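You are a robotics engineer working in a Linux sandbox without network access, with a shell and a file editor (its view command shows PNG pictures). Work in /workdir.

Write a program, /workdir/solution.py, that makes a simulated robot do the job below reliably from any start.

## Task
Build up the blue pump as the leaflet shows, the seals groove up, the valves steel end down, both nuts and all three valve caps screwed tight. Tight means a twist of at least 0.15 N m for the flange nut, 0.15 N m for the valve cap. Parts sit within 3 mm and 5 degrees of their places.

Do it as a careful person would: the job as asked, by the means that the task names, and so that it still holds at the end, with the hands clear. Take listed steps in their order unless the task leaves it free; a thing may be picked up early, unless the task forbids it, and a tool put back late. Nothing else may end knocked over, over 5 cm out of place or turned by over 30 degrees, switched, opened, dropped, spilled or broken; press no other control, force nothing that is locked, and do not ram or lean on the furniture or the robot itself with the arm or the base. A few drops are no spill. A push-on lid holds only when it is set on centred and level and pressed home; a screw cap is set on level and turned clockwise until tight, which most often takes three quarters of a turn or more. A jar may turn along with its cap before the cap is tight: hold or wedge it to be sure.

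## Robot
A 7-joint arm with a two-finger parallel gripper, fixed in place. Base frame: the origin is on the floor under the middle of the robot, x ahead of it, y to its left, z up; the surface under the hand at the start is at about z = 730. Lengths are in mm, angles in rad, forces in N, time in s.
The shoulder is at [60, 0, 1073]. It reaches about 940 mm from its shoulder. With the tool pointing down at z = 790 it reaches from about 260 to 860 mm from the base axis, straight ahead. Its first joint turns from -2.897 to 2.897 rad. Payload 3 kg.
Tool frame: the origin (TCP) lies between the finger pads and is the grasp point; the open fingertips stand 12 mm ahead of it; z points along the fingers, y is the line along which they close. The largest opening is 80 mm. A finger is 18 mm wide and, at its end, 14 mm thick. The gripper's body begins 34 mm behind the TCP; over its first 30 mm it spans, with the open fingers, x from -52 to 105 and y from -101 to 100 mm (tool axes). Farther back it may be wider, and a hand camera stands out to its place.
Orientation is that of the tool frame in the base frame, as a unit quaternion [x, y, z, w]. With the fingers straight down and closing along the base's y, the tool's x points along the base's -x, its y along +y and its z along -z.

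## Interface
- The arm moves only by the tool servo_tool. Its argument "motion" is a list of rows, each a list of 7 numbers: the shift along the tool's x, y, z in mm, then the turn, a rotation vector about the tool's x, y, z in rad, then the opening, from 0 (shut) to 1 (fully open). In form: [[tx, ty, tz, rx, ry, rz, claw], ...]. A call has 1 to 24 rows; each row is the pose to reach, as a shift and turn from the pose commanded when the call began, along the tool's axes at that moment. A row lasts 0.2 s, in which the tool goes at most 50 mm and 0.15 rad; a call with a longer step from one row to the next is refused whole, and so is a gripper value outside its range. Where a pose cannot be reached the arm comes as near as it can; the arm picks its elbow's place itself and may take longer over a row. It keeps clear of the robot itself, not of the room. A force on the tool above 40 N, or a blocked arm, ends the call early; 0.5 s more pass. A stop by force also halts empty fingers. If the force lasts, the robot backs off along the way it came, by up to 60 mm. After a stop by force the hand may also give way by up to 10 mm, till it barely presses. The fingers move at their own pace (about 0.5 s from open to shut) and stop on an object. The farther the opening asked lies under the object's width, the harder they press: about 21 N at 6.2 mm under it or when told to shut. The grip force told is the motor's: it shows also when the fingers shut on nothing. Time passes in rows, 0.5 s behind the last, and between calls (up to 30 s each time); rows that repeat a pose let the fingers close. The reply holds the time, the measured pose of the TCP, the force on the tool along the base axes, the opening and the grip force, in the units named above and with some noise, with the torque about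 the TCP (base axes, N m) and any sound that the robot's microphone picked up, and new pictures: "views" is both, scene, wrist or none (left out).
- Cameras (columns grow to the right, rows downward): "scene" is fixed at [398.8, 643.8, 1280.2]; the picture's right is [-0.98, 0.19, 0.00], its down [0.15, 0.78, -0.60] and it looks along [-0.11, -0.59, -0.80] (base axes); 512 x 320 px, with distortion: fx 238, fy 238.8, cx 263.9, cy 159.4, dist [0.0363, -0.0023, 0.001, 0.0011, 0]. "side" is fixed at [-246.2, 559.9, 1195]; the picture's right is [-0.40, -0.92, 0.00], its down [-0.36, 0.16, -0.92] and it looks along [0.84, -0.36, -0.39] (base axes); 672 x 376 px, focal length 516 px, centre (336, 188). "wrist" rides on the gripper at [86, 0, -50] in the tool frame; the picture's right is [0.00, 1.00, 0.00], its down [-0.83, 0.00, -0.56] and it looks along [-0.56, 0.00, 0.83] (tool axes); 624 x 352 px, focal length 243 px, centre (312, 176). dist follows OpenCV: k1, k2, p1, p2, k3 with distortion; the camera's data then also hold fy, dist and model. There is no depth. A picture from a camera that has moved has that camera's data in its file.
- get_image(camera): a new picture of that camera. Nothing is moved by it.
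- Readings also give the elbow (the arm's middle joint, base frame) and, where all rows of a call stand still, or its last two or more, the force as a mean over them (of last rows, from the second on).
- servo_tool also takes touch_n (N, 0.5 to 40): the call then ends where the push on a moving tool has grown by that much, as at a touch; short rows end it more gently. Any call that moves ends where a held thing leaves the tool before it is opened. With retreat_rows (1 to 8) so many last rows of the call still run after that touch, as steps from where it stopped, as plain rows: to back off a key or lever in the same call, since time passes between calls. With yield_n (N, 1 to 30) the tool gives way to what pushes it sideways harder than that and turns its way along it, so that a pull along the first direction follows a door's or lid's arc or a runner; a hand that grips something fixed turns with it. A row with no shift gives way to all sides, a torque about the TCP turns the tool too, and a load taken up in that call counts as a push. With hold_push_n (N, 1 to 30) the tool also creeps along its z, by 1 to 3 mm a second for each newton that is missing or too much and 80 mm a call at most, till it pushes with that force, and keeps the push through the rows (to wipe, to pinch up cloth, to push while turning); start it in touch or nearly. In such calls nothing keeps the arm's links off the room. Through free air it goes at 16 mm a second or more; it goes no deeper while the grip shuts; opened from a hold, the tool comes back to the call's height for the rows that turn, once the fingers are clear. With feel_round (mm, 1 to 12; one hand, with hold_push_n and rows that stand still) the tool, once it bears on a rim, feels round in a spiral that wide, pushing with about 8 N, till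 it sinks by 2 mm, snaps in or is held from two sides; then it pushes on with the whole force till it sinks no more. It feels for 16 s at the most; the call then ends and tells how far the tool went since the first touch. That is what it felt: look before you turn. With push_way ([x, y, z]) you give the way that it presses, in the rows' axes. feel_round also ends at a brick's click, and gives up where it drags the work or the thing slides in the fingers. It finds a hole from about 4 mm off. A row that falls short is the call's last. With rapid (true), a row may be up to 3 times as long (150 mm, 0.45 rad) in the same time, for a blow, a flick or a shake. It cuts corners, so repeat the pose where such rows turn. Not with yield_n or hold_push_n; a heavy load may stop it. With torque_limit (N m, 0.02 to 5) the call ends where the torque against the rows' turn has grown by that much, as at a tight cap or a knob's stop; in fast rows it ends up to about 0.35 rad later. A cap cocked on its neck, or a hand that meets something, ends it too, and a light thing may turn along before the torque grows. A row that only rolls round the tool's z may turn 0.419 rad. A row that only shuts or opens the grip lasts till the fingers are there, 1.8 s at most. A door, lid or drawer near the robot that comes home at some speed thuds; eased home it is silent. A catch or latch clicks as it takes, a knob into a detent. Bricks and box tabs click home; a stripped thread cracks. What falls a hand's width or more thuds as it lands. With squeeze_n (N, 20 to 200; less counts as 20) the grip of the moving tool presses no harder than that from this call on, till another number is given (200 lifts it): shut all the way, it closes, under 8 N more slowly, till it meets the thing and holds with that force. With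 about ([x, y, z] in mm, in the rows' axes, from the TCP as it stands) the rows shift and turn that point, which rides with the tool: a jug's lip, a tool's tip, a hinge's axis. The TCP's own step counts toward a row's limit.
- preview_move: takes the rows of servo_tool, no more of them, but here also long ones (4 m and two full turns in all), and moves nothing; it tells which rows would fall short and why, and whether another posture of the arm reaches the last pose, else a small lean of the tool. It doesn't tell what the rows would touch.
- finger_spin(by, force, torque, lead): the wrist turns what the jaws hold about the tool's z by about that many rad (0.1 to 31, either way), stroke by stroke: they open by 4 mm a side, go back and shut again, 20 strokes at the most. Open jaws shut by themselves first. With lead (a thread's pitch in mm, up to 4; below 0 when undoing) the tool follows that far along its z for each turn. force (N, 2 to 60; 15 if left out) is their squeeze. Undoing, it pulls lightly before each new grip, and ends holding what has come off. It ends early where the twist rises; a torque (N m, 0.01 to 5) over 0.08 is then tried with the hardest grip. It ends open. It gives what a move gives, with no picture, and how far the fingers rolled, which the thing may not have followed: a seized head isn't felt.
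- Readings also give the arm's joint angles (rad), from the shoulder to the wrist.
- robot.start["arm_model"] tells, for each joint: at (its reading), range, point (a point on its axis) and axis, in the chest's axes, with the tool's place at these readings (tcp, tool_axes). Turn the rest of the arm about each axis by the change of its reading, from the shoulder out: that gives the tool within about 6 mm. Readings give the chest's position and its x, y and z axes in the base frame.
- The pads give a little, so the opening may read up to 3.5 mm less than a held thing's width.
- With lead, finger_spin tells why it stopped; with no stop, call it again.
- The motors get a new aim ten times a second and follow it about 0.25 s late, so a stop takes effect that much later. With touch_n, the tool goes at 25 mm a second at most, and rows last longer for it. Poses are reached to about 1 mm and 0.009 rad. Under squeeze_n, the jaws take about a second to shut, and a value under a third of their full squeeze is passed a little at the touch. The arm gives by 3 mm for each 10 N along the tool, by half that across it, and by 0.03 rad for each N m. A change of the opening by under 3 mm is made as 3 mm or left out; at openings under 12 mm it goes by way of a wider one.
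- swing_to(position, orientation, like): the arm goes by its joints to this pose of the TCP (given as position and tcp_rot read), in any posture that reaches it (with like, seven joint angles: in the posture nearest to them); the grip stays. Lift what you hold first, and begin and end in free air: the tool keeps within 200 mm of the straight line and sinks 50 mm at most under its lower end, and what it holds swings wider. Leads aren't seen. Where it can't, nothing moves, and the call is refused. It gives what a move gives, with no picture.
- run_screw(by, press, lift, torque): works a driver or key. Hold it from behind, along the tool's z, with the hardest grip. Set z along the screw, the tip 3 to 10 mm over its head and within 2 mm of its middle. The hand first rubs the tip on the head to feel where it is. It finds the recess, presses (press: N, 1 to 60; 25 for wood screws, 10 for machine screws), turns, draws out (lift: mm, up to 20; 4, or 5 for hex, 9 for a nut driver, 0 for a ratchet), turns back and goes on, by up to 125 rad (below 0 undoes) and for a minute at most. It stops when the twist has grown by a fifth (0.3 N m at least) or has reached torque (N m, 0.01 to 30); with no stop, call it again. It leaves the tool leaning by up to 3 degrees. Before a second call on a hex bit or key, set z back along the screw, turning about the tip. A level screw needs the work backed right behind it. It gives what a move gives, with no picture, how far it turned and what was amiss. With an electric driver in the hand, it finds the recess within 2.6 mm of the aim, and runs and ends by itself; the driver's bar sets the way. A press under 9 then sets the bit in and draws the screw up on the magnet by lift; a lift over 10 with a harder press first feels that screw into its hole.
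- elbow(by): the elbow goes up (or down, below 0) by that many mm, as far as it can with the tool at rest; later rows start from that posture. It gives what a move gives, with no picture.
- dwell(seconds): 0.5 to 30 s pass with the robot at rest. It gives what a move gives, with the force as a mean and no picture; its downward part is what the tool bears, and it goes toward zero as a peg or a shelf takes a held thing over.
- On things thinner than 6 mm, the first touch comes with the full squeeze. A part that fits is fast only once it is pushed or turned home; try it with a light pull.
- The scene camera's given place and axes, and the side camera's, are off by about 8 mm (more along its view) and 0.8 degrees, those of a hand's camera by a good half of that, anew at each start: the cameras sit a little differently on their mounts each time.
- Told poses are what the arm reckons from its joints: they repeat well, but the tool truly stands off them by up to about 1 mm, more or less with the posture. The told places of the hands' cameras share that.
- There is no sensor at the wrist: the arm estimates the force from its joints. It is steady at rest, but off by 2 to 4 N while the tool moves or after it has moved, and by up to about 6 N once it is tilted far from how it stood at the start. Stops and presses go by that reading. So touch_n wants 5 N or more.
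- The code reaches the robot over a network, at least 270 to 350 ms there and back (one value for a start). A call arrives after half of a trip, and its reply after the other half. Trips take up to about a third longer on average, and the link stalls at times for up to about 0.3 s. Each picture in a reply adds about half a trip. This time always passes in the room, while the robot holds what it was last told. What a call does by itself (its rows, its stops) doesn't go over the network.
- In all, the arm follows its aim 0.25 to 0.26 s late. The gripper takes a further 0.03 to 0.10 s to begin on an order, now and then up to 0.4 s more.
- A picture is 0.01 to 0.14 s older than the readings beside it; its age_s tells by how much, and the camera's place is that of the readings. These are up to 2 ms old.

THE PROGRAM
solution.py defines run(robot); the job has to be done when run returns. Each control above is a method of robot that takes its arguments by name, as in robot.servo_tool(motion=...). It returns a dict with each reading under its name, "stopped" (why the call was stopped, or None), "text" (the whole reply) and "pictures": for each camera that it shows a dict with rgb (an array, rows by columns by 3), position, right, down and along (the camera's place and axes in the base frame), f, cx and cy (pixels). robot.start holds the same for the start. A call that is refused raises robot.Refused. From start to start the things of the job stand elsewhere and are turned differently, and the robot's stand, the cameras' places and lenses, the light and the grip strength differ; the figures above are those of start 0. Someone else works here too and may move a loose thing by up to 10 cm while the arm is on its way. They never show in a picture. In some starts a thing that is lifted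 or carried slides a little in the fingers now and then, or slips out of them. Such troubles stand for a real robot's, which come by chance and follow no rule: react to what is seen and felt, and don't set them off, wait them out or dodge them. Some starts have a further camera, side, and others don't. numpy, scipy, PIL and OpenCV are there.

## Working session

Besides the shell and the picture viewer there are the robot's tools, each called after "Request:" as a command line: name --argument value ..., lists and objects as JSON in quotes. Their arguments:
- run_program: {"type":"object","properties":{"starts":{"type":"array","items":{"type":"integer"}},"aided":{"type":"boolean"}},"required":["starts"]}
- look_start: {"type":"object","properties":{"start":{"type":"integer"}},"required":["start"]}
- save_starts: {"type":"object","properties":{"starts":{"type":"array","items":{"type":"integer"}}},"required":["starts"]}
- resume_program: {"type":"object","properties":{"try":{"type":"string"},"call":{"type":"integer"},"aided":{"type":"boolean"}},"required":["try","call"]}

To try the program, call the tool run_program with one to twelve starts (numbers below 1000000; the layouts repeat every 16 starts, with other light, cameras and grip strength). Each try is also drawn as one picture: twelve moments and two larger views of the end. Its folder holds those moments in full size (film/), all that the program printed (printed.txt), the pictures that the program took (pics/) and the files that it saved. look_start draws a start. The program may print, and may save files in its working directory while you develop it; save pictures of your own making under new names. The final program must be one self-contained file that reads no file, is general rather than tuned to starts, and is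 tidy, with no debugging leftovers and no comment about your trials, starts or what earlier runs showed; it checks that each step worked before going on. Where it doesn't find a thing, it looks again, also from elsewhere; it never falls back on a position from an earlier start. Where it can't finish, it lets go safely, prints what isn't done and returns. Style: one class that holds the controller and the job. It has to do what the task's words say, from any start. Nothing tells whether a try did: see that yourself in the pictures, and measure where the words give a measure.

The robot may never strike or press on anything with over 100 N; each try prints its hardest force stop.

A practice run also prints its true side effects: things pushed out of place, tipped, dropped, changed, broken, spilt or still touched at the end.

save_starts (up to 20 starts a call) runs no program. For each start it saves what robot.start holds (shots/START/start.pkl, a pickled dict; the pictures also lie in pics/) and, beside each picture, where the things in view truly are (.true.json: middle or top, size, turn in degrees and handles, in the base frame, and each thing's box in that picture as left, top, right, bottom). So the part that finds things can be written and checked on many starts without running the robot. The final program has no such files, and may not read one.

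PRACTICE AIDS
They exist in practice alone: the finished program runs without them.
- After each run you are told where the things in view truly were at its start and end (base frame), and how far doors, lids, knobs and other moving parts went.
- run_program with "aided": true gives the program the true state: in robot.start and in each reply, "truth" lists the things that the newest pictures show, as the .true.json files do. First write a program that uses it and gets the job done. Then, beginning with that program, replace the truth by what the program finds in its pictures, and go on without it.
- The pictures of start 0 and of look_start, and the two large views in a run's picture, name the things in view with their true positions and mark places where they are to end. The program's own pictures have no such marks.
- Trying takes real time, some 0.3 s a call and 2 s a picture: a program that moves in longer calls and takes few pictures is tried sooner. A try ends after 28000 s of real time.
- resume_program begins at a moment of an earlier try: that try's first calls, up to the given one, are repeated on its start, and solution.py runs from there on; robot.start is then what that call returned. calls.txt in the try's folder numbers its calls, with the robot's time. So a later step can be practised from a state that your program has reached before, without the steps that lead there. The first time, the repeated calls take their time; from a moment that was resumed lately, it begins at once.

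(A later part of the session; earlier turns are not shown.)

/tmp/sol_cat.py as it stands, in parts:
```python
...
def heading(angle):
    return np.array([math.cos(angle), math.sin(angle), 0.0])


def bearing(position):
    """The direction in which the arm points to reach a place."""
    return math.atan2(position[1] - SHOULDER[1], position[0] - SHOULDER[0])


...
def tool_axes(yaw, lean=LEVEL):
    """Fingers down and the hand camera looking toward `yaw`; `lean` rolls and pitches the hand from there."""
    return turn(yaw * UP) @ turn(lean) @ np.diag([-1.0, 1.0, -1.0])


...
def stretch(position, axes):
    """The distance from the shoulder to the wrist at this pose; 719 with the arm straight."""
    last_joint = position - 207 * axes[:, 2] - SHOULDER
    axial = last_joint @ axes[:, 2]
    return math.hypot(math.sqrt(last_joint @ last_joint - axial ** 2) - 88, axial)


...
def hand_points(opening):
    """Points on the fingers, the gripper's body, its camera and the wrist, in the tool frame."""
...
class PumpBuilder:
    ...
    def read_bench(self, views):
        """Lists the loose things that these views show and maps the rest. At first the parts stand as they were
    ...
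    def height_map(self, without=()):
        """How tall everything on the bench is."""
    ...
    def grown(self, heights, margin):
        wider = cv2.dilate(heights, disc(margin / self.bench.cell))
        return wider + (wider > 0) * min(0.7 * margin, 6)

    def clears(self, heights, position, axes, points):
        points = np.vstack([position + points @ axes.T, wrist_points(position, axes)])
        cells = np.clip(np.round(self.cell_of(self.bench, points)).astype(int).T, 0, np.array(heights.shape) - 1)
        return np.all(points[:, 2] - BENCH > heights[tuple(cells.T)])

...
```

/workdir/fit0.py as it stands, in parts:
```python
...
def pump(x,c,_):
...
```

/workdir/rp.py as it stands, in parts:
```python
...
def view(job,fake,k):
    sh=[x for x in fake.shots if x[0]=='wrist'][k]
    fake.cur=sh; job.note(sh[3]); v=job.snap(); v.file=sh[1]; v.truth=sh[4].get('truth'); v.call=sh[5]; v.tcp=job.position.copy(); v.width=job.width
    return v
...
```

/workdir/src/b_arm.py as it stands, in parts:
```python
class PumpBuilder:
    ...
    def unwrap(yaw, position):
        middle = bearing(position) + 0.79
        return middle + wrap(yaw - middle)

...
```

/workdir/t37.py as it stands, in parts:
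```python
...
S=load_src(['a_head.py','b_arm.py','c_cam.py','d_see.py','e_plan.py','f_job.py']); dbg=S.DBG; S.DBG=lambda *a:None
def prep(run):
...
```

```bash
cd /workdir; cat src/d_see.py; ls runs | tail -80 | tr '\n' ' '
```

```text
    # ---------------------------------------------------------------- bench

    @staticmethod
    def tones(view):
        """Lightness, greenness and warmth of each pixel."""
        red, green, blue = cv2.split(np.log(cv2.GaussianBlur(view.rgb.astype(np.float32), (0, 0), 0.7) + 6))
        return cv2.merge([(red + green + blue) / 3, green - (red + blue) / 2, red - blue])

    def learn_mat(self, views):
        """Takes the mat's colour from round the pump."""
        grid = self.grid(self.pump, 150, 220, 4.0)
        tones = np.concatenate([self.flatten(view, self.tones(view), grid, BENCH)
                                [self.flatten(view, view.clear, grid, BENCH) > 0] for view in views])
        self.mat = np.median(tones[tones[:, 1] > 0.06], 0)

    def contrast(self, view):
        """Gives the view `tone`, the colour against that of the mat near by, and `solid`: 1 where it is no mat."""
        if hasattr(view, 'solid'):
            return
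        tones = self.tones(view)
        greenish = (abs(tones[..., 1] - self.mat[1] - 0.02) < 0.08) & (abs(tones[..., 2] - self.mat[2]) < 0.16)
        weight = greenish = cv2.erode(greenish.astype(np.float32), disc(1)) * view.clear
        mat = tones.copy()
        mat[..., 1:] = self.mat[1:]
        for sigma in (16, 9):
            mat = (blur(tones * weight[..., None], sigma) + 0.02 * mat) / (blur(weight, sigma)[..., None] + 0.02)
            unlike = np.linalg.norm((tones - mat) / np.float32([0.33, 0.065, 0.15]), axis=2)
            weight = greenish * cv2.erode((unlike < 1).astype(np.float32), disc(1))
        view.tone, view.solid = tones - mat, ramp(unlike, 0.8, 1.5).astype(np.float32)

    def built_solids(self):
        """The pump as far as it is built."""
        on_top = head_solids(PLATE - BENCH) + [box(14, 105, HEAD_TOP - BENCH, STUD_TOP - BENCH)]
        return pump_solids() + (on_top if self.head_on else [])

    def cover(self, view, solids, place, yaw):
        """Takes what these bodies hide out of the view's `open` area."""
        for solid in solids:
            pixels = self.project(view, at_height(place, BENCH) + solid @ turn(yaw * UP).T)
            hull = cv2.convexHull(np.round(np.clip(pixels, -9000, 9000)).astype(np.int32))
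            cv2.fillConvexPoly(view.open, hull, 0)
            cv2.polylines(view.open, [hull], True, 0, 4)

    def merged(self, views, image, grid, z):
        """The mean of `image(view)` over the views that see a cell, and the count of these views."""
        total, count = 0, 0
        for view in views:
            seen = self.flatten(view, view.open, grid, z)
            total, count = total + seen * self.flatten(view, image(view), grid, z), count + seen
        return total / np.maximum(count, 0.5), count

    def learn_tape(self, views):
        """Finds the yellow lines on the mat."""
        yellow, _ = self.merged(views, lambda view: np.float32(view.tone[..., 2] > 0.4), self.bench, BENCH)
        lines = cv2.morphologyEx(np.uint8(yellow > 0.6), cv2.MORPH_CLOSE, np.ones((25, 1)))
        lines = cv2.morphologyEx(lines, cv2.MORPH_OPEN, np.ones((130, 1)))
        self.tape = cv2.dilate(lines, np.ones((81, 3))).astype(np.float32)

    def uncover(self, view):
        """Gives the view `open`: 1 where it can tell whether something lies on the bench."""
        self.contrast(view)
        view.open = view.clear.astype(np.float32)
        self.cover(view, self.built_solids(), self.pump, self.back)

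    def hide_tape(self, view):
        tape = cv2.warpPerspective(self.tape, self.homography(view, self.bench, BENCH), view.open.shape[::-1])
        view.open[(tape > 0.1) & (view.tone[..., 2] > 0.05) & (view.tone[..., 0] > -0.1)] = 0

    def placements(self, image, pattern):
        """Poses on the bench at which a pattern matches this map, the best first."""
        x, y = np.meshgrid(*[np.arange(-120, 121, self.bench.cell)] * 2, indexing='ij')
        guesses = []
        for turned in np.radians(np.arange(-90, 90, 4)):
            across, along = x * math.cos(turned) + y * math.sin(turned), y * math.cos(turned) - x * math.sin(turned)
            merit = cv2.filter2D(image, -1, np.float32(pattern(across, along)))
            cell = np.unravel_index(merit.argmax(), merit.shape)
            guesses.append((merit[cell], [*self.place_of(self.bench, *cell)[:2], BENCH, 0, 0, self.back + turned]))
        DBG('head merits', [round(float(g[0]), 2) for g in sorted(guesses, reverse=True)[:8]])
        return [np.array(pose) for _, pose in sorted(guesses, reverse=True)[:8]]

    def find_head(self, views):
        """The head, if these views show it standing, upside down or lying on the bench."""
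        pale, _ = self.merged(views, lambda view: np.clip(view.tone[..., 0], -0.5, 0.6) * view.solid
                              - ramp(view.tone[..., 2], 0.25, 0.5), self.bench, BENCH + HEAD_HEIGHT)
        light, _ = self.merged(views, lambda view: np.clip(view.tone[..., 0], -0.5, 1.5), self.bench, BENCH + HEAD_HEIGHT)
        fits = [(*self.fit(views, edges, guess, [5, 5, 0, 0, 0, 0.06], (4, 3, 2)), kind)
                for kind, edges, guesses in ((HEAD, head_edges, self.placements(pale, upright_pattern)),
                                             (FLIPPED_HEAD, flipped_edges, self.placements(light, flipped_pattern)[:2]))
                for guess in guesses]
        pose, share, kind = max(fits, key=lambda fit: fit[1])
        DBG('head', pose, [round(float(fit[1]), 2) for fit in fits])
        if share > 0.48:
            return SimpleNamespace(kind=kind, place=pose[:3], yaw=pose[5])
        solid, _ = self.merged(views, lambda view: 2 * view.solid - 1, self.bench, BENCH + 28)
        fits = [self.fit(views, lying_edges, guess + [*shift * heading(guess[5]), 0, 0, flip], [5, 5, 0, 0, 0, 0.06],
                         (6, 4, 3, 2))
                for guess in self.placements(solid, lying_pattern) for flip in (0, math.pi)
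                for shift in (-6, -3, 0, 3, 6)]
        pose, share = max(fits, key=lambda fit: fit[1])
        DBG('head lying', pose, sorted(round(float(fit[1]), 2) for fit in fits)[::-1][:8])
        return SimpleNamespace(kind=LYING_HEAD, place=pose[:3], yaw=pose[5]) if share > 0.45 else None

    def blobs(self, views, grid):
        """Places where all views agree that something small stands on the mat."""
        solid, count = self.merged(views, lambda view: view.solid, grid, BENCH + 3)
        known = np.float32(count > 0.5)
        solid = ramp(solid, 0.55, 0.9) * known
        reach = np.hypot(*np.meshgrid(*[np.arange(-12, 13) * grid.cell] * 2))
        merit = 0
        for radius in (7.5, 10, 13, 16):
            inner, outer = [cv2.filter2D(solid, -1, np.float32(zone / zone.sum()))
                            / np.maximum(cv2.filter2D(known, -1, np.float32(zone / zone.sum())), 0.4)
                            for zone in (reach < radius, abs(reach - radius - 4.5) < 2.5)]
            merit = np.maximum(merit, inner - 1.2 * outer)
        peaks = (merit > 0.45) & (merit == cv2.dilate(merit, disc(16 / grid.cell)))
        return [self.place_of(grid, *cell) + BENCH * UP for cell in np.argwhere(peaks)]

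    def outline_match(self, views, place, kind):
        """How many square mm of blob an upright part of this kind explains, and where it stands best."""
        grid, play = self.grid(place, 64, 64, 1.0), 6
        rings = np.vstack([arc(place + z * UP, radius + 0.8, 20)[:, :3] for radius, z in kind.rings])
        gain = 0
        for view in views:
            eye = self.camera(view)[0]
            shadow = eye + (rings - eye) * ((eye[2] - BENCH) / (eye[2] - rings[:, 2:]))
            corners = np.stack(self.cell_of(grid, shadow)[::-1], 1) - play
            outline = np.zeros(np.array(grid.shape) - 2 * play, np.uint8)
            cv2.fillConvexPoly(outline, cv2.convexHull(np.int32(corners * 16)), 255, cv2.LINE_8, 4)
            signed = self.flatten(view, (2 * view.solid - 1) * view.open, grid, BENCH)
            gain = gain + cv2.matchTemplate(signed, np.float32(outline) / 255, cv2.TM_CCORR) / len(views)
        row, column = np.unravel_index(gain.argmax(), gain.shape)
        return gain[row, column], place + (row - play) * grid.down + (column - play) * grid.right

    def sample(self, view, image, points):
        pixels = self.project(view, points).astype(np.float32)
        return cv2.remap(image, pixels[None], None, cv2.INTER_LINEAR)[0]

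    def top_tone(self, views, place, kind, radius):
        ring = arc(place + kind.height * UP, radius, 16)[:, :3]
        return np.median([self.sample(view, view.tone, ring).mean(0) for view in views], 0)

    def witnesses(self, views, place):
        """The views that show this place best."""
        ring = np.vstack([arc(place + z * UP, 10, 8)[:, :3] for z in (0, 16)])
        rated = [(np.mean(self.sample(view, view.open, ring)), math.dist(view.eye, place), view) for view in views]
        rated = [(seen - distance / 1000, view) for seen, distance, view in rated
                 if seen > 0.45 and math.dist(view.eye[:2], place[:2]) < 1.5 * (view.eye[2] - BENCH)]
        return [view for _, view in sorted(rated, key=lambda pair: -pair[0])[:8]]

    def edge_strength(self, view, points, tangents):
        """From 0 to 1: how sharply the picture changes across these bits of edge."""
        if not hasattr(view, 'slopes'):
            logs = np.log(cv2.GaussianBlur(view.rgb.astype(np.float32), (0, 0), 0.7) + 8)
            view.slopes = [cv2.Sobel(logs, -1, dx, 1 - dx, scale=0.125) for dx in (1, 0)]
        pixels = self.project(view, points)
        way = self.project(view, points + 0.1 * tangents) - pixels
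        way /= np.linalg.norm(way, axis=-1, keepdims=True) + 1e-9
        gx, gy, clear = [cv2.remap(image, pixels.astype(np.float32), None, cv2.INTER_LINEAR)
                         for image in (*view.slopes, view.clear)]
        across = np.linalg.norm(gx * way[..., 1:] - gy * way[..., :1], axis=-1)
        along = np.linalg.norm(gx * way[..., :1] + gy * way[..., 1:], axis=-1)
        slope = np.maximum(across - along, 0)
        return clear * slope / (slope + 0.08), clear

    def pin(self, views, kind, place, play, model=part_edges, yaws=None):
        """The exact place of a small part that is within `play` of `place`, its yaw, and how well its edges match."""
        steps = np.arange(-play, play + 0.1, 0.5 if play < 6 else 1.0)
        shifts = np.array([(x, y, 0) for x in steps for y in steps])
        ways = 36 if 0 < kind.tilt < math.pi else 6 if kind.flats else 1
        best = -1,
        for yaw in yaws or np.arange(ways) * math.pi / 18:
            axes, total, count = turn(yaw * UP), 0, 1e-6
            for view in views:
                edges = model(kind, (view.eye - place) @ axes)
                strength, clear = self.edge_strength(view, place + shifts[:, None] + edges[:, :3] @ axes.T,
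                                                     edges[:, 3:] @ axes.T)
                total, count = total + strength.sum(1), count + np.maximum(clear.sum(1), len(edges) / 2)
            merit = total / count
            if merit.max() > best[0]:
                best = merit.max(), [*(place + shifts[merit.argmax()]), 0, 0, yaw]
        pose, share = self.fit(views, lambda eye: model(kind, eye), best[1], [1, 1, 0, 0, 0, 0.1 * (ways > 1)],
                               (1.5, 1.5))
        return pose[:3], pose[5], best[0], share

    def marked(self, views, kind, place, yaw):
        """Above 0 where the colours bear out that a part's ends are where this pose has them, below 0 where not."""
        if kind.name not in MARKS:
            return 0.0
        channel, least, *rings = MARKS[kind.name]
        axes, tones = turn(yaw * UP), []
        for radius, z in rings:
            seen = [(view, fallen_edges(kind, (view.eye - place) @ axes, arc((0, 0, z), radius, 32))[:, :3])
                    for view in views]
            tones.append([tone[channel] for view, points in seen if len(points)
                          for tone in self.sample(view, view.tone, place + points @ axes.T)])
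        return np.clip(np.mean(tones[0]) - np.mean(tones[1]) - least, -0.2, 0.2) if all(tones) else 0.0

    def recognise(self, views, place):
        """The part that these close views show at this place, in whatever way it lies. None if it is no part."""
        best = SimpleNamespace(kind=None, score=0.39)
        for kind in (*SMALL, *FALLEN):
            fits = [self.pin(views, kind, place, 10, fallen_edges)]
            if 0 < kind.tilt < math.pi:
                fits.append(self.pin(views, kind, fits[0][0], 2, fallen_edges, [fits[0][1] + math.pi]))
            for spot, yaw, strength, _ in fits:
                ring = arc(spot + kind.middle * UP, 0.7 * kind.upright.radius, 16)[:, :3]
                brass = np.median([self.sample(view, view.tone, ring)[:, 2] for view in views]) > 0.55
                score = strength + 0.3 * self.marked(views, kind, spot, yaw)
                if score > best.score and (brass == (kind.upright is CAP) or kind.upright is RETAINER):
                    best = SimpleNamespace(kind=kind, place=spot, yaw=yaw, score=score)
        return best if best.kind else None

    def identify(self, views, place):
        """What stands at this place, going by its outline, its edges and its colours."""
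        thing = SimpleNamespace(kind=UNKNOWN, place=place, yaw=0.0, score=1.42)
        views = self.witnesses(views, place)
        matches = [(*self.outline_match(views, place, kind), kind)
                   for kind in (DOWEL, RETAINER, SEAL, NUT, VALVE, CAP, JET)] if views else []
        most = max([gain for gain, _, _ in matches] + [100])
        for gain, spot, kind in matches:
            if gain < 0.75 * most:
                continue
            spot, yaw, _, share = self.pin(views[:4], kind, spot, 3) if kind is not JET else (spot, 0, 0, 0.55)
            rim = self.top_tone(views, spot, kind, (kind.rings[-1][0] + kind.bore) / 2)
            looks = np.array([rim[0], rim[2], self.top_tone(views, spot, kind, 2)[0]])
            score = gain / most + share - 2 * abs(looks - np.clip(looks, *kind.looks.T)).sum()
            if score > thing.score:
                thing = SimpleNamespace(kind=kind, place=spot, yaw=yaw, score=score)
        return thing

    @staticmethod
    def side_shadows(big, across, along):
        """The wedges beside the leaflet that it hides from the camera but does not fill."""
        front = across[(big * (across[:, None] > 100)).argmax(0)]
        middle = abs(along) < 100
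        slope, offset = np.polyfit(along[middle], front[middle], 1)
        behind = across[:, None] - slope * along - offset
        off_the_edge = along[abs(front - slope * along - offset) > 5]
        ends = off_the_edge[off_the_edge < 0].max(initial=-999), off_the_edge[off_the_edge > 0].min(initial=999)
        if not 300 < ends[1] - ends[0] < 600:
            return np.zeros(big.shape, bool)
        aside = np.maximum(ends[0] - along - slope * behind, along + slope * behind - ends[1])
        return (aside > 2) & (aside < np.minimum(behind + 8, 70)) & (across[:, None] < 290)

    def map_bench(self, views):
        """Maps the big things round the work: a wall, leaflets that lean back, and low things at the side."""
        solid, count = self.merged(views, lambda view: view.solid, self.bench, BENCH + 3)
        across, along = [(np.arange(size) - size // 2) * self.bench.cell for size in self.bench.shape]
        taken = np.uint8(np.where(count > 0.5, solid > 0.8, across[:, None] > 150))
        big = taken * cv2.dilate(cv2.morphologyEx(taken, cv2.MORPH_OPEN, disc(10)), disc(4))
        heights, upright = np.float32(100 * big), big * ~self.side_shadows(big, across, along)
        rising = 0
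        for row in np.flatnonzero(across > 100):
            heights[row] = rising = upright[row] * (rising + 1.9 * self.bench.cell)
        off_the_bench = (across < 0) & (big[:, abs(along) < 200].mean(1) > 0.8)
        heights[across < across[off_the_bench].max(initial=-999) + 14] = 0
        heights[:, big[abs(across + 50) < 150].mean(0) > 0.95] = 1000
        self.fixed, self.bare = heights, 1 - big

    def missing(self, kind):
        return sum(step.kind is kind for step, _ in self.to_do)

    def lacking(self, kind):
        """How many parts of this kind are still to be fitted but not known to lie on the bench."""
        return self.missing(kind) - sum(thing.kind.name == kind.name for thing in self.things)

    def read_bench(self, views):
        """Lists the loose things that these views show and maps the rest. At first the parts stand as they were
        laid out; what turns up later may have fallen, and counts as unknown till it is seen from near by."""
        for view in views:
            self.uncover(view)
        first = self.tape is None
        if first:
            self.learn_tape(views)
        head = None if self.head_on else self.find_head(views)
        for view in views:
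            self.hide_tape(view)
            if head:
                self.cover(view, solids_of(head.kind), head.place, head.yaw)
        self.map_bench(views)
        known = [thing for thing in self.things if thing.kind.grip_width and not thing.kind.big]
        self.things = known + [head] * bool(head)
        places = [place for place in self.blobs(views, self.bench)
                  if all(math.dist(place, thing.place) > 14 for thing in known)]
        for thing in sorted((self.identify(views, place) for place in places), key=lambda thing: -thing.score):
            if thing.kind is not JET and not (first and self.lacking(thing.kind) > 0):
                thing.kind = UNKNOWN
            if first and not thing.kind.grip_width:
                self.passed_over.append(thing.place)
            self.things.append(thing)
        DBG(THINGS(self))

022_start6 022_start7 023_start10 023_start11 023_start12 023_start13 023_start14 023_start15 023_start3 023_start4 023_start8 023_start9 024_start1 025_start10 025_start13 025_start14 025_start2 025_start4 025_start9 026_start25 026_start28 026_start29 026_start31 027_start31 028_start31 029_start31 030_start31 031_start25 032_start31 033_start31 034_start31 035_start31 036_start31 037_start31 038_start31 039_start31 040_start31 041_start2 041_start28 041_start29 042_start14 042_start2 042_start28 042_start29 042_start7 043_start0 044_start14 044_start28 044_start29 044_start7 045_start10 045_start14 045_start2 045_start28 045_start29 045_start7 046_start16 046_start17 046_start18 046_start19 046_start21 046_start23 047_start29 047_start31 047_start32 047_start33 047_start34 047_start35 047_start36 047_start9 048_start37 048_start39 048_start42 048_start46 049_start49 049_start51 049_start53 049_start57 049_start60 049_start61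 
```

```bash
cd /workdir; grep -n "pick.*head" runs/048_start42/out.txt runs/045_start10/out.txt runs/047_start36/out.txt runs/046_start21/out.txt runs/047_start9/out.txt runs/047_start29/out.txt runs/047_start31/out.txt runs/045_start28/out.txt; grep -A8 "pick.*head" runs/048_start42/out.txt | head -40; diff src_v4/e_plan.py src/e_plan.py; cat t37.py
```

```text
runs/047_start36/out.txt:131:pick 401 head [395.4 318.6] yaw 2.13 [-0.17  0.    0.  ] 0
runs/047_start36/out.txt:156:pick 445 head [343.55 278.71] yaw 2.11 [0 0 0] 12
runs/047_start36/out.txt:183:pick 492 head [269.08 360.86] yaw 2.64 [0 0 0] 12
runs/047_start36/out.txt:200:pick 538 head [287.59 387.67] yaw 2.62 [0 0 0] 12
runs/046_start21/out.txt:8:pick 59 head [489.9  -95.75] yaw 1.84 [-0.26  0.    0.  ] 10
runs/046_start21/out.txt:20:pick 87 head [ 472.6 -170.8] yaw 1.57 [0 0 0] 10
runs/047_start9/out.txt:83:pick 259 head [303.78 408.6 ] yaw 3.22 [0 0 0] 12
runs/047_start9/out.txt:164:pick 446 head [407.8 364.2] yaw 3.14 [0 0 0] 12
runs/047_start29/out.txt:19:pick 86 head [327.48 270.84] yaw 2.41 [0 0 0] 10
runs/047_start29/out.txt:140:pick 358 head [243.2 270.5] yaw 2.37 [0 0 0] 12
runs/047_start29/out.txt:158:pick 391 head [307.7 292.2] yaw 2.34 [0 0 0] 10
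runs/047_start31/out.txt:31:pick 112 head [421.31 314.23] yaw 2.28 [0 0 0] 10
runs/047_start31/out.txt:156:pick 413 head [397.9 327.8] yaw 2.36 [0 0 0] 12
35,37c35,38
<             strain = max(0, stretch(position, axes) - 703)
<             outward = axes[:, 2] @ heading(bearing(position)) - (math.dist(position[:2], SHOULDER[:2]) - 220) / 500
<             if twist > 2.62 or strain > 10 or outward > 0.1:
---
>             reaches = [stretch(at_height(position, z), axes) for z in (position[2], TRAVEL - 20)]
>             strain, cramp = max(0, reaches[0] - REACH[1]), max(0, REACH[0] - min(reaches))
>             outward, distance = axes[:, 2] @ heading(bearing(position)), math.dist(position[:2], SHOULDER[:2])
>             if twist > 2.62 or strain > 10 or outward > max(0.03, (distance - 350) / 520):
38a40
>             cost += 10 * max(0, outward - max(0, distance - 360) / 800)
44c46
<                 merit = worth - cost - 0.5 * twist - 4 * max(0, twist - 2) - 0.7 * strain
---
>                 merit = worth - cost - 0.5 * twist - 4 * max(0, twist - 2) - 0.7 * strain - 0.3 * cramp
96a99,113
>     def ways_down(self, held, kind, place):
>         """Ways to put the held thing down at this place, each as the count of its flaws, the hand's pose, and the
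>         thing as it is then. For a thing on its side the yaw decides how it can be taken again."""
>         yaws = (-math.pi / 2, math.pi / 2) if held.kind.big else np.radians(np.arange(0, 360, 10))
>         ways = []
>         for choice in yaws[::3, None] if 0 < kind.tilt < math.pi else [yaws]:
>             pose = self.choose([(place + held.height * UP, self.back + yaw, held.grip.lean, 0) for yaw in choice],
>                                held.grip.opening)
>             thing = pose and SimpleNamespace(kind=kind, place=place, yaw=pose.yaw + held.turned)
>             grip = pose and self.plan_grip(thing)
>             if grip:
>                 flaws = 2 * (not self.serves(grip, kind)) + (min(pose.worth, grip.worth) < 6) + (pose.merit < 0)
>                 ways.append((flaws, pose, thing))
>         return ways
> 
107d123
<         yaws = (-math.pi / 2, math.pi / 2) if held.kind.big else np.radians(np.arange(0, 360, 10))
113,120c129,132
<             pose = self.choose([(place + held.height * UP, self.back + yaw, held.grip.lean, 0) for yaw in yaws],
<                                held.grip.opening)
<             if pose:
<                 thing = SimpleNamespace(kind=kind, place=place, yaw=pose.yaw + held.turned)
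<                 grip = self.plan_grip(thing)
<                 if grip:
<                     spots.append((self.hindered(thing) + 2 * (not self.serves(grip, thing.kind)) + (min(pose.worth, grip.worth) < 6),
<                                   pose, thing))
---
>             ways = self.ways_down(held, kind, place) if math.dist(place[:2], SHOULDER[:2]) > 335 else []
>             if ways:
>                 flaws, pose, thing = min(ways, key=lambda way: (way[0], -way[1].merit))
>                 spots.append((flaws + self.hindered(thing), pose, thing))
from rp import *
import re,math
S=load_src(['a_head.py','b_arm.py','c_cam.py','d_see.py','e_plan.py','f_job.py']); dbg=S.DBG; S.DBG=lambda *a:None
def prep(run):
    L=open(run+'/out.txt').read().split('\n')
    c=[l for l in L if l.startswith('calib')][-1]; A=[np.array(x.split(),float) for x in re.findall(r'\[(.*?)\]',c)]
    f=Fake(run); S._L=f; job=S.PumpBuilder(f)
    W=[x for x in f.shots if x[0]=='wrist']
    V=[view(job,f,k) for k in range(15)]
    job.mount=A[1].copy(); pose,share=job.fit(V[1:],S.pump_edges,A[0],[5,5,0,0,0,0.02],(9,6,4,3,2,2,2),S.MOUNT_SLACK); job.set_pump(pose)
    job.learn_mat(V[1:7]); job.bench=job.grid(job.pump,350,440,2.0); job.fixed=np.zeros(job.bench.shape,np.float32)
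    return job,f,W,V
def things(v): return v.truth['things'] if isinstance(v.truth,dict) else v.truth
if __name__=='__main__':
  ims=[]
  for run,a,b in (('runs/046_start18',101,140),('runs/046_start21',110,150)):
    job,f,W,V=prep(run)
    ks=[k for k,x in enumerate(W) if a<=x[5]<=b][:13]
    vs=[view(job,f,k) for k in ks]
    for v in vs: job.uncover(v)
    t=[t for v in vs for t in things(v) if 'head' in t['name']][-1]
    p0=[*t['centre'][:2],730,0,0,math.radians(t['yaw']+90)]
    for r0,b0,r1,b1 in ((20,16.4,12.5,7.8),(19.6,16.8,12.1,8.2),(19.3,17,11.8,8.4),(20,17,12.5,8.4)):
        e=lambda eye:np.vstack([S.arc((0,y,49),r,24) for y in S.PLUNGERS for r in (r0,b0)]+[S.arc((0,y,49),r,16) for y in S.STUDS for r in (r1,b1)])
        print(r0,b0,job.fit(vs,e,p0,[5,5,3,0,0,.06],(4,3,2)),job.fit(vs,e,p0,[5,5,0,0,0,.06],(4,3,2))[1])
    def flipped_pattern(across,along):
        boss,ear=[np.min([np.hypot(across,along-at) for at in places],0) for places in (S.PLUNGERS,S.STUDS)]
        rings,beside=[z/z.sum() for z in ((abs(boss-18.2)<1.8)|(abs(ear-10.2)<2),(abs(abs(boss-18.2)-4.5)<1.5)&(abs(across)>8)|(ear<6.5))]
        return rings-beside
    light,_=job.merged(vs,lambda v:np.clip(v.tone[...,0],-0.5,1.5),job.bench,779)
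    S.DBG=dbg; G=job.placements(light,flipped_pattern); S.DBG=lambda *a:None
    print(t['centre'],[g[[0,1,5]] for g in G[:3]])
    ims.append(np.uint8(np.clip(light*100+80,0,255)))
  Image.fromarray(np.hstack(ims)).save('v/a.png')
```

```bash
cd /workdir; cat > t42.py <<'E'
from t37 import *
import sys
R={}
for run in sorted(glob.glob('runs/04[1-9]_*')+glob.glob('runs/05*')):
    if os.path.exists(run+'/log.pkl'): R[int(run.split('start')[1])%16]=run
def one(k):
    run=R[k]
    job,f,W,V=prep(run); vs=V[1:7]+[view(job,f,i) for i in range(15,27)]
    job.read_bench(vs)
    h=[t for t in job.things if t.kind.big][0]
    s=f'{k} {run} pump {job.pump[:2]} back {job.back:.2f} head {h.place[:2]} yaw {h.yaw:.2f} r {math.dist(h.place[:2],(60,0)):.0f} acr {(h.place-job.pump)@S.heading(job.back):.0f} alo {(h.place-job.pump)@S.heading(job.back+1.5708):.0f}\n'
    for without in ([h],job.things):
      heights=job.height_map(without); pts=S.hand_points(60.2)
      rooms=[(m,job.grown(heights,m)) for m in (2,4,6,8,12,18)]
      for side in (-1,1):
        s+='   '
        for roll in (0,-.09,.09,-.17,.17,-.26,.26):
          yaw=h.yaw+side*math.pi/2; pos=h.place+41*S.UP; ax=S.tool_axes(yaw,np.array([roll,0,0]))
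          tw=abs(job.unwrap(yaw,pos)-S.bearing(pos)-.79)
          m=max([m for m,r in rooms if job.clears(r,pos,ax,pts)],default=-1)
          m6=max([m for m,r in rooms if job.clears(r,pos+6*S.UP,ax,pts)],default=-1)
          s+=f'{roll}: out{ax[:,2]@S.heading(S.bearing(pos)):.2f} m{m}/{m6} | '
        s+=f'tw {tw:.2f} st {S.stretch(pos,S.tool_axes(yaw)):.0f}\n'
    return s
from multiprocessing import Pool
with Pool(4) as p:
    for l in p.map(one,[int(a) for a in sys.argv[1:]]): print(l)
E
python3 t42.py 10 4 5 9 12 13 15; head -30 runs/048_start42/out.txt; grep -n pick runs/045_start10/out.txt runs/048_start42/out.txt | head -20
```

```text
10 runs/048_start42 pump [ 544.981 -170.135] back 0.00 head [ 446.157 -134.463] yaw -0.08 r 409 acr -99 alo 36
   0: out0.00 m-1/-1 | -0.09: out-0.09 m-1/-1 | 0.09: out0.09 m-1/-1 | -0.17: out-0.16 m-1/-1 | 0.17: out0.16 m-1/4 | -0.26: out-0.25 m-1/-1 | 0.26: out0.25 m8/8 | tw 2.11 st 335
   0: out0.00 m-1/-1 | -0.09: out0.09 m-1/-1 | 0.09: out-0.09 m-1/-1 | -0.17: out0.16 m-1/4 | 0.17: out-0.16 m-1/-1 | -0.26: out0.25 m8/8 | 0.26: out-0.25 m-1/-1 | tw 1.04 st 335
   0: out0.00 m-1/-1 | -0.09: out-0.09 m-1/-1 | 0.09: out0.09 m-1/-1 | -0.17: out-0.16 m-1/-1 | 0.17: out0.16 m-1/4 | -0.26: out-0.25 m-1/-1 | 0.26: out0.25 m8/8 | tw 2.11 st 335
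   0: out0.00 m-1/-1 | -0.09: out0.09 m-1/-1 | 0.09: out-0.09 m-1/-1 | -0.17: out0.16 m-1/4 | 0.17: out-0.16 m-1/-1 | -0.26: out0.25 m8/8 | 0.26: out-0.25 m-1/-1 | tw 1.04 st 335

4 runs/047_start36 pump [469.698 371.568] back 0.78 head [395.327 318.709] yaw 0.56 r 463 acr -90 alo 15
   0: out0.00 m-1/-1 | -0.09: out-0.09 m-1/-1 | 0.09: out0.09 m-1/-1 | -0.17: out-0.17 m-1/-1 | 0.17: out0.17 m-1/2 | -0.26: out-0.25 m-1/-1 | 0.26: out0.25 m2/2 | tw 2.56 st 386
   0: out0.00 m-1/-1 | -0.09: out0.09 m-1/-1 | 0.09: out-0.09 m-1/-1 | -0.17: out0.17 m-1/2 | 0.17: out-0.17 m-1/-1 | -0.26: out0.25 m2/2 | 0.26: out-0.25 m-1/-1 | tw 0.58 st 386
   0: out0.00 m-1/-1 | -0.09: out-0.09 m-1/-1 | 0.09: out0.09 m-1/-1 | -0.17: out-0.17 m-1/-1 | 0.17: out0.17 m-1/2 | -0.26: out-0.25 m-1/-1 | 0.26: out0.25 m2/2 | tw 2.56 st 386
   0: out0.00 m-1/-1 | -0.09: out0.09 m-1/-1 | 0.09: out-0.09 m-1/-1 | -0.17: out0.17 m-1/2 | 0.17: out-0.17 m-1/-1 | -0.26: out0.25 m2/2 | 0.26: out-0.25 m-1/-1 | tw 0.58 st 386

5 runs/049_start53 pump [ 594.136 -170.483] back -0.00 head [489.64  -95.438] yaw 0.27 r 440 acr -105 alo 75
   0: out0.00 m-1/-1 | -0.09: out-0.08 m-1/-1 | 0.09: out0.08 m-1/-1 | -0.17: out-0.15 m-1/-1 | 0.17: out0.15 m2/2 | -0.26: out-0.23 m-1/-1 | 0.26: out0.23 m8/8 | tw 1.87 st 365
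   0: out0.00 m-1/-1 | -0.09: out0.08 m-1/-1 | 0.09: out-0.08 m-1/-1 | -0.17: out0.15 m2/2 | 0.17: out-0.15 m-1/-1 | -0.26: out0.23 m8/8 | 0.26: out-0.23 m-1/-1 | tw 1.27 st 365
   0: out0.00 m-1/-1 | -0.09: out-0.08 m-1/-1 | 0.09: out0.08 m-1/-1 | -0.17: out-0.15 m-1/-1 | 0.17: out0.15 m2/2 | -0.26: out-0.23 m-1/-1 | 0.26: out0.23 m8/8 | tw 1.87 st 365
   0: out0.00 m-1/-1 | -0.09: out0.08 m-1/-1 | 0.09: out-0.08 m-1/-1 | -0.17: out0.15 m2/2 | 0.17: out-0.15 m-1/-1 | -0.26: out0.23 m8/8 | 0.26: out-0.23 m-1/-1 | tw 1.27 st 365

9 runs/049_start57 pump [320.163 544.341] back 1.57 head [304.236 408.564] yaw 1.65 r 476 acr -136 alo 16
   0: out0.00 m18/18 | -0.09: out-0.07 m2/12 | 0.09: out0.07 m18/18 | -0.17: out-0.14 m-1/-1 | 0.17: out0.14 m18/18 | -0.26: out-0.21 m-1/-1 | 0.26: out0.21 m18/18 | tw 1.74 st 399
   0: out0.00 m18/18 | -0.09: out0.07 m18/18 | 0.09: out-0.07 m2/12 | -0.17: out0.14 m18/18 | 0.17: out-0.14 m-1/-1 | -0.26: out0.21 m18/18 | 0.26: out-0.21 m-1/-1 | tw 1.40 st 399
   0: out0.00 m18/18 | -0.09: out-0.07 m2/12 | 0.09: out0.07 m18/18 | -0.17: out-0.14 m-1/-1 | 0.17: out0.14 m18/18 | -0.26: out-0.21 m-1/-1 | 0.26: out0.21 m18/18 | tw 1.74 st 399
   0: out0.00 m18/18 | -0.09: out0.07 m18/18 | 0.09: out-0.07 m2/12 | -0.17: out0.14 m18/18 | 0.17: out-0.14 m-1/-1 | -0.26: out0.21 m18/18 | 0.26: out-0.21 m-1/-1 | tw 1.40 st 399

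12 runs/049_start60 pump [470.063 300.073] back 0.79 head [360.067 150.537] yaw 0.43 r 336 acr -184 alo -28
   0: out0.00 m18/18 | -0.09: out-0.09 m18/18 | 0.09: out0.09 m18/18 | -0.17: out-0.17 m18/18 | 0.17: out0.17 m18/18 | -0.26: out-0.26 m18/18 | 0.26: out0.26 m18/18 | tw 2.39 st 265
   0: out0.00 m18/18 | -0.09: out0.09 m18/18 | 0.09: out-0.09 m18/18 | -0.17: out0.17 m18/18 | 0.17: out-0.17 m18/18 | -0.26: out0.26 m18/18 | 0.26: out-0.26 m18/18 | tw 0.75 st 265
   0: out0.00 m18/18 | -0.09: out-0.09 m18/18 | 0.09: out0.09 m18/18 | -0.17: out-0.17 m18/18 | 0.17: out0.17 m18/18 | -0.26: out-0.26 m18/18 | 0.26: out0.26 m18/18 | tw 2.39 st 265
   0: out0.00 m18/18 | -0.09: out0.09 m18/18 | 0.09: out-0.09 m18/18 | -0.17: out0.17 m18/18 | 0.17: out-0.17 m18/18 | -0.26: out0.26 m18/18 | 0.26: out-0.26 m18/18 | tw 0.75 st 265

13 runs/049_start61 pump [399.496 371.291] back 0.79 head [326.163 271.513] yaw 0.85 r 380 acr -122 alo -19
   0: out0.00 m8/8 | -0.09: out-0.09 m2/6 | 0.09: out0.09 m12/12 | -0.17: out-0.17 m-1/-1 | 0.17: out0.17 m12/12 | -0.26: out-0.26 m-1/-1 | 0.26: out0.26 m18/18 | tw 2.31 st 307
   0: out0.00 m8/8 | -0.09: out0.09 m12/12 | 0.09: out-0.09 m2/6 | -0.17: out0.17 m12/12 | 0.17: out-0.17 m-1/-1 | -0.26: out0.26 m18/18 | 0.26: out-0.26 m-1/-1 | tw 0.83 st 307
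   0: out0.00 m8/8 | -0.09: out-0.09 m2/6 | 0.09: out0.09 m12/12 | -0.17: out-0.17 m-1/-1 | 0.17: out0.17 m12/12 | -0.26: out-0.26 m-1/-1 | 0.26: out0.26 m18/18 | tw 2.31 st 307
   0: out0.00 m8/8 | -0.09: out0.09 m12/12 | 0.09: out-0.09 m2/6 | -0.17: out0.17 m12/12 | 0.17: out-0.17 m-1/-1 | -0.26: out0.26 m18/18 | 0.26: out-0.26 m-1/-1 | tw 0.83 st 307

15 runs/047_start31 pump [540.724 372.302] back 0.79 head [421.297 314.211] yaw 0.71 r 479 acr -125 alo 44
   0: out0.00 m8/8 | -0.09: out-0.09 m2/8 | 0.09: out0.09 m12/12 | -0.17: out-0.17 m-1/-1 | 0.17: out0.17 m18/18 | -0.26: out-0.26 m-1/-1 | 0.26: out0.26 m18/18 | tw 2.37 st 402
   0: out0.00 m8/8 | -0.09: out0.09 m12/12 | 0.09: out-0.09 m2/8 | -0.17: out0.17 m18/18 | 0.17: out-0.17 m-1/-1 | -0.26: out0.26 m18/18 | 0.26: out-0.26 m-1/-1 | tw 0.77 st 402
   0: out0.00 m8/8 | -0.09: out-0.09 m2/8 | 0.09: out0.09 m12/12 | -0.17: out-0.17 m-1/-1 | 0.17: out0.17 m18/18 | -0.26: out-0.26 m-1/-1 | 0.26: out0.26 m18/18 | tw 2.37 st 402
   0: out0.00 m8/8 | -0.09: out0.09 m12/12 | 0.09: out-0.09 m2/8 | -0.17: out0.17 m18/18 | 0.17: out-0.17 m-1/-1 | -0.26: out0.26 m18/18 | 0.26: out-0.26 m-1/-1 | tw 0.77 st 402

guess [532. -86. 730.] [ 539.47 -167.21  723.01    0.01    0.     -0.01] 0.82
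calib 2 [ 545.05 -170.01  730.      0.      0.      0.  ] 0.74 [-0.42  4.05 -3.84 -0.01 -0.   -0.01 -0.  ]
calib [ 544.98 -170.14  730.      0.      0.      0.  ] 0.72 [-0.38  4.02 -3.68 -0.01 -0.   -0.01 -0.  ]
   travel [-0.28 -0.22 -0.7 ]  [-0.4  -0.01  0.02  2.5   0.01  0.66 -0.37]
head merits [0.58, 0.43, 0.39, 0.38, 0.38, 0.37, 0.36, 0.36]
head [ 446.16 -134.47  730.      0.      0.     -0.08] 0.82
things cap(355,-397) nut(654,-196) cap(416,-424) dow(373,-117) val(434,-311) val(650,-308) sea(376,-10) ret(627,-256) cap(550,-380) sea(665,-75) dow(456,92) val(508,-319) ret(375,-203) ret(661,-135) sea(654,-19) nut(744,-459) str(486,151)1.5 str(560,151)1.5 hea(446,-134)
pick 59 valve [ 649.81 -308.21] yaw 8.38 [ 0.   -0.44  0.  ] 10
   travel [-0.71  0.71 -0.8 ]  [-0.81  1.    0.39  1.27 -0.11  1.3  -2.56]
  down [ 0.19  0.61 -0.5 ] 
  MISSED 0.0 20.6
NOGRIP namespace(position=array([ 649.81, -308.21,  746.3 ]), yaw=np.float64(8.377580409572783), lean=array([ 0.  , -0.44,  0.  ]), opening=31.6, merit=np.float64(9.107035870033442), worth=10, cost=0)
pick 76 nut [ 653.96 -196.37] yaw 0.52 [0.  0.4 0. ] 11.5
   travel [-0.76  1.17 -0.7 ]  [-0.26  0.77  0.02  1.62 -0.33  1.07 -0.57]
  down [-0.06  0.17 -0.4 ] 
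  shut [0.04 0.17 0.5 ] 18.4 26.3 
  inhand shut #85 w 18.4 f 26.3 tool [ 0.68 -0.43 10.92] tilt 2 yaw -168.0
spots [0]
aside 87 [510.82  19.83 730.  ] 1.05 12
   travel [ 0.28 -0.93  0.2 ]  [-0.07  0.42  0.17  2.33 -0.61  0.73 -0.42]
  inhand aside #95 w 18.4 f 26.6 tool [ 1.34 -0.73 10.33] tilt 2 yaw -138.0
   lower 1.3 True [-0.7  1.2  0.4]
   lower 1.5 False [-0.7  0.1  3.2]
pick 101 nut [511.3  20.3] yaw 1.83 [0.  0.8 0. ] 11.5
   travel [-0.3  0.1  0.4]  [ 0.04  0.41  0.21  2.4  -1.32  0.92 -0.43]
  down [-0.7  0.5  0. ] 
  !! 109 [512.1, 19.9, 747.4] 25.8 stopped in row 1: the force on the tool passed its limit at 40 N (the 
  MISSED 25.8 4.0
NOGRIP namespace(position=array([511.3,  20.3, 746.3]), yaw=np.float64(1.8325957145940461), lean=array([0. , 0.8, 0. ]), opening=37.2, merit=np.float64(11.001177575413477), worth=11.5, cost=0)
pick 111 cap [ 354.84 -397.46] yaw 6.02 [ 0.   -0.44  0.  ] 12
runs/045_start10/out.txt:8:pick 59 retainer [ 373.6  -203.06] yaw 0.0 [0. 0. 0.] 12
runs/045_start10/out.txt:18:pick 83 seal [653.98 -19.47] yaw 1.13 [0. 0. 0.] 12
runs/045_start10/out.txt:38:pick 134 seal [ 363.7 -270.1] yaw 6.37 [0. 0. 0.] 12
runs/045_start10/out.txt:54:pick 176 seal [ 364.2 -269.5] yaw 6.37 [0. 0. 0.] 12
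runs/045_start10/out.txt:73:pick 222 seal [ 364.9 -269.9] yaw 6.37 [0. 0. 0.] 12
runs/045_start10/out.txt:94:pick 282 seal [ 364.5 -269.6] yaw 6.37 [0. 0. 0.] 12
runs/045_start10/out.txt:114:pick 337 seal [ 364.8 -268.9] yaw 6.37 [0. 0. 0.] 12
runs/045_start10/out.txt:137:pick 393 seal [ 364.2 -269.9] yaw 6.37 [0. 0. 0.] 12
runs/045_start10/out.txt:152:pick 450 retainer [ 661.1  -135.28] yaw 0.61 [0.  0.2 0. ] 11.5
runs/045_start10/out.txt:164:pick 474 retainer [511.7  17.4] yaw 1.22 [0. 0. 0.] 12
runs/045_start10/out.txt:174:pick 503 seal [ 364.72 -269.61] yaw 0.09 [0. 0. 0.] 12
runs/045_start10/out.txt:190:pick 546 seal [ 364.4 -269.8] yaw 6.37 [0. 0. 0.] 12
runs/048_start42/out.txt:8:pick 59 valve [ 649.81 -308.21] yaw 8.38 [ 0.   -0.44  0.  ] 10
runs/048_start42/out.txt:13:pick 76 nut [ 653.96 -196.37] yaw 0.52 [0.  0.4 0. ] 11.5
runs/048_start42/out.txt:24:pick 101 nut [511.3  20.3] yaw 1.83 [0.  0.8 0. ] 11.5
runs/048_start42/out.txt:30:pick 111 cap [ 354.84 -397.46] yaw 6.02 [ 0.   -0.44  0.  ] 12
runs/048_start42/out.txt:49:pick 156 cap [588.  47.] yaw 6.63 [ 0.   -0.44  0.  ] 6
runs/048_start42/out.txt:67:pick 192 cap [ 370. -356.] yaw 6.28 [ 0.   -0.44  0.  ] 12
runs/048_start42/out.txt:86:pick 235 cap [591.  40.] yaw 6.63 [ 0.   -0.44  0.  ] 6
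runs/048_start42/out.txt:103:pick 269 dowel [455.61  92.01] yaw 6.81 [ 0.   -0.44  0.  ] 10
```

```bash
cd /workdir; cat jt.py t40.py; grep -n "pick.*head" runs/025_start10/out.txt runs/023_start10/out.txt runs/049_start53/out.txt; python3 jt.py runs/046_start21 56 80; 
```

```text
import pickle,sys,numpy as np,math
from scipy.spatial.transform import Rotation as R
np.set_printoptions(precision=2,suppress=True,linewidth=200)
C=pickle.load(open(f'runs/{sys.argv[1]}/log.pkl','rb'))
last=None
for i,(n,kw,r) in enumerate(C):
    if int(sys.argv[2])<=i<=int(sys.argv[3]) and 'joint angles' in r:
        q=np.array(r['joint angles'])
        if last is not None and abs(q-last).max()<0.12: continue
        last=q; p=np.array(r['position']); z=R.from_quat(r['tcp_rot']).as_matrix()[:,2]; b=math.atan2(p[1],p[0]-60)
        print(i,p.round(),'r',round(math.hypot(p[0]-60,p[1])),'b %.2f out %.2f lat %.2f'%(b,z[0]*math.cos(b)+z[1]*math.sin(b),z[1]*math.cos(b)-z[0]*math.sin(b)),q,np.round(r.get('elbow',[0])))
import pickle,sys,glob,numpy as np,math
from scipy.spatial.transform import Rotation as R
for run in sorted(sum([glob.glob(f'runs/{p}_*') for p in sys.argv[1:]],[])):
    try: C=pickle.load(open(run+'/log.pkl','rb'))
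    except: continue
    A=[]
    for i,(n,kw,r) in enumerate(C):
        if 'joint angles' in r and 'elbow' in r:
            q=r['joint angles']; p=np.array(r['position']); z=R.from_quat(r['tcp_rot']).as_matrix()[:,2]; b=math.atan2(p[1],p[0]-60); e=r['elbow']
            rr=math.hypot(p[0]-60,p[1]); out=z[0]*math.cos(b)+z[1]*math.sin(b)
            A.append((abs(e[1]*math.cos(b)-(e[0]-60)*math.sin(b)),abs(q[4]),q[5],abs(q[0]-b),out-(rr-330)/700,rr,i))
    A=np.array(A); k=A[:,0].argmax()
    print(run[5:],'elbow aside %.0f (r %.0f #%d) J5 %.1f J6min %.2f J1off %.1f out-excess %.2f'%(A[k,0],A[k,5],A[k,6],A[:,1].max(),A[:,2].min(),A[:,3].max(),A[:,4].max()))
runs/025_start10/out.txt:110:pick 306 head [ 445.64 -134.72] yaw 1.49 [-0.26  0.    0.  ] 10
runs/025_start10/out.txt:119:pick 323 head [ 422.7 -148.6] yaw 1.57 [0 0 0] 10
runs/049_start53/out.txt:9:pick 59 head [489.6  -95.41] yaw 1.84 [-0.26  0.    0.  ] 10
runs/049_start53/out.txt:21:pick 83 head [ 471.6 -170.9] yaw 1.57 [0 0 0] 10
runs/049_start53/out.txt:42:pick 134 head [495.23  -1.44] yaw 1.57 [0 0 0] 12
runs/049_start53/out.txt:62:pick 178 head [499.37  -1.89] yaw 1.59 [0 0 0] 12
runs/049_start53/out.txt:83:pick 224 head [521.    -0.92] yaw 1.53 [0 0 0] 12
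runs/049_start53/out.txt:101:pick 270 head [502.24  -3.6 ] yaw 1.58 [0 0 0] 12Traceback (most recent call last):
  File "/workdir/jt.py", line 4, in <module>
    C=pickle.load(open(f'runs/{sys.argv[1]}/log.pkl','rb'))
                  ~~~~^^^^^^^^^^^^^^^^^^^^^^^^^^^^^^^^^^^^
FileNotFoundError: [Errno 2] No such file or directory: 'runs/runs/046_start21/log.pkl'
```

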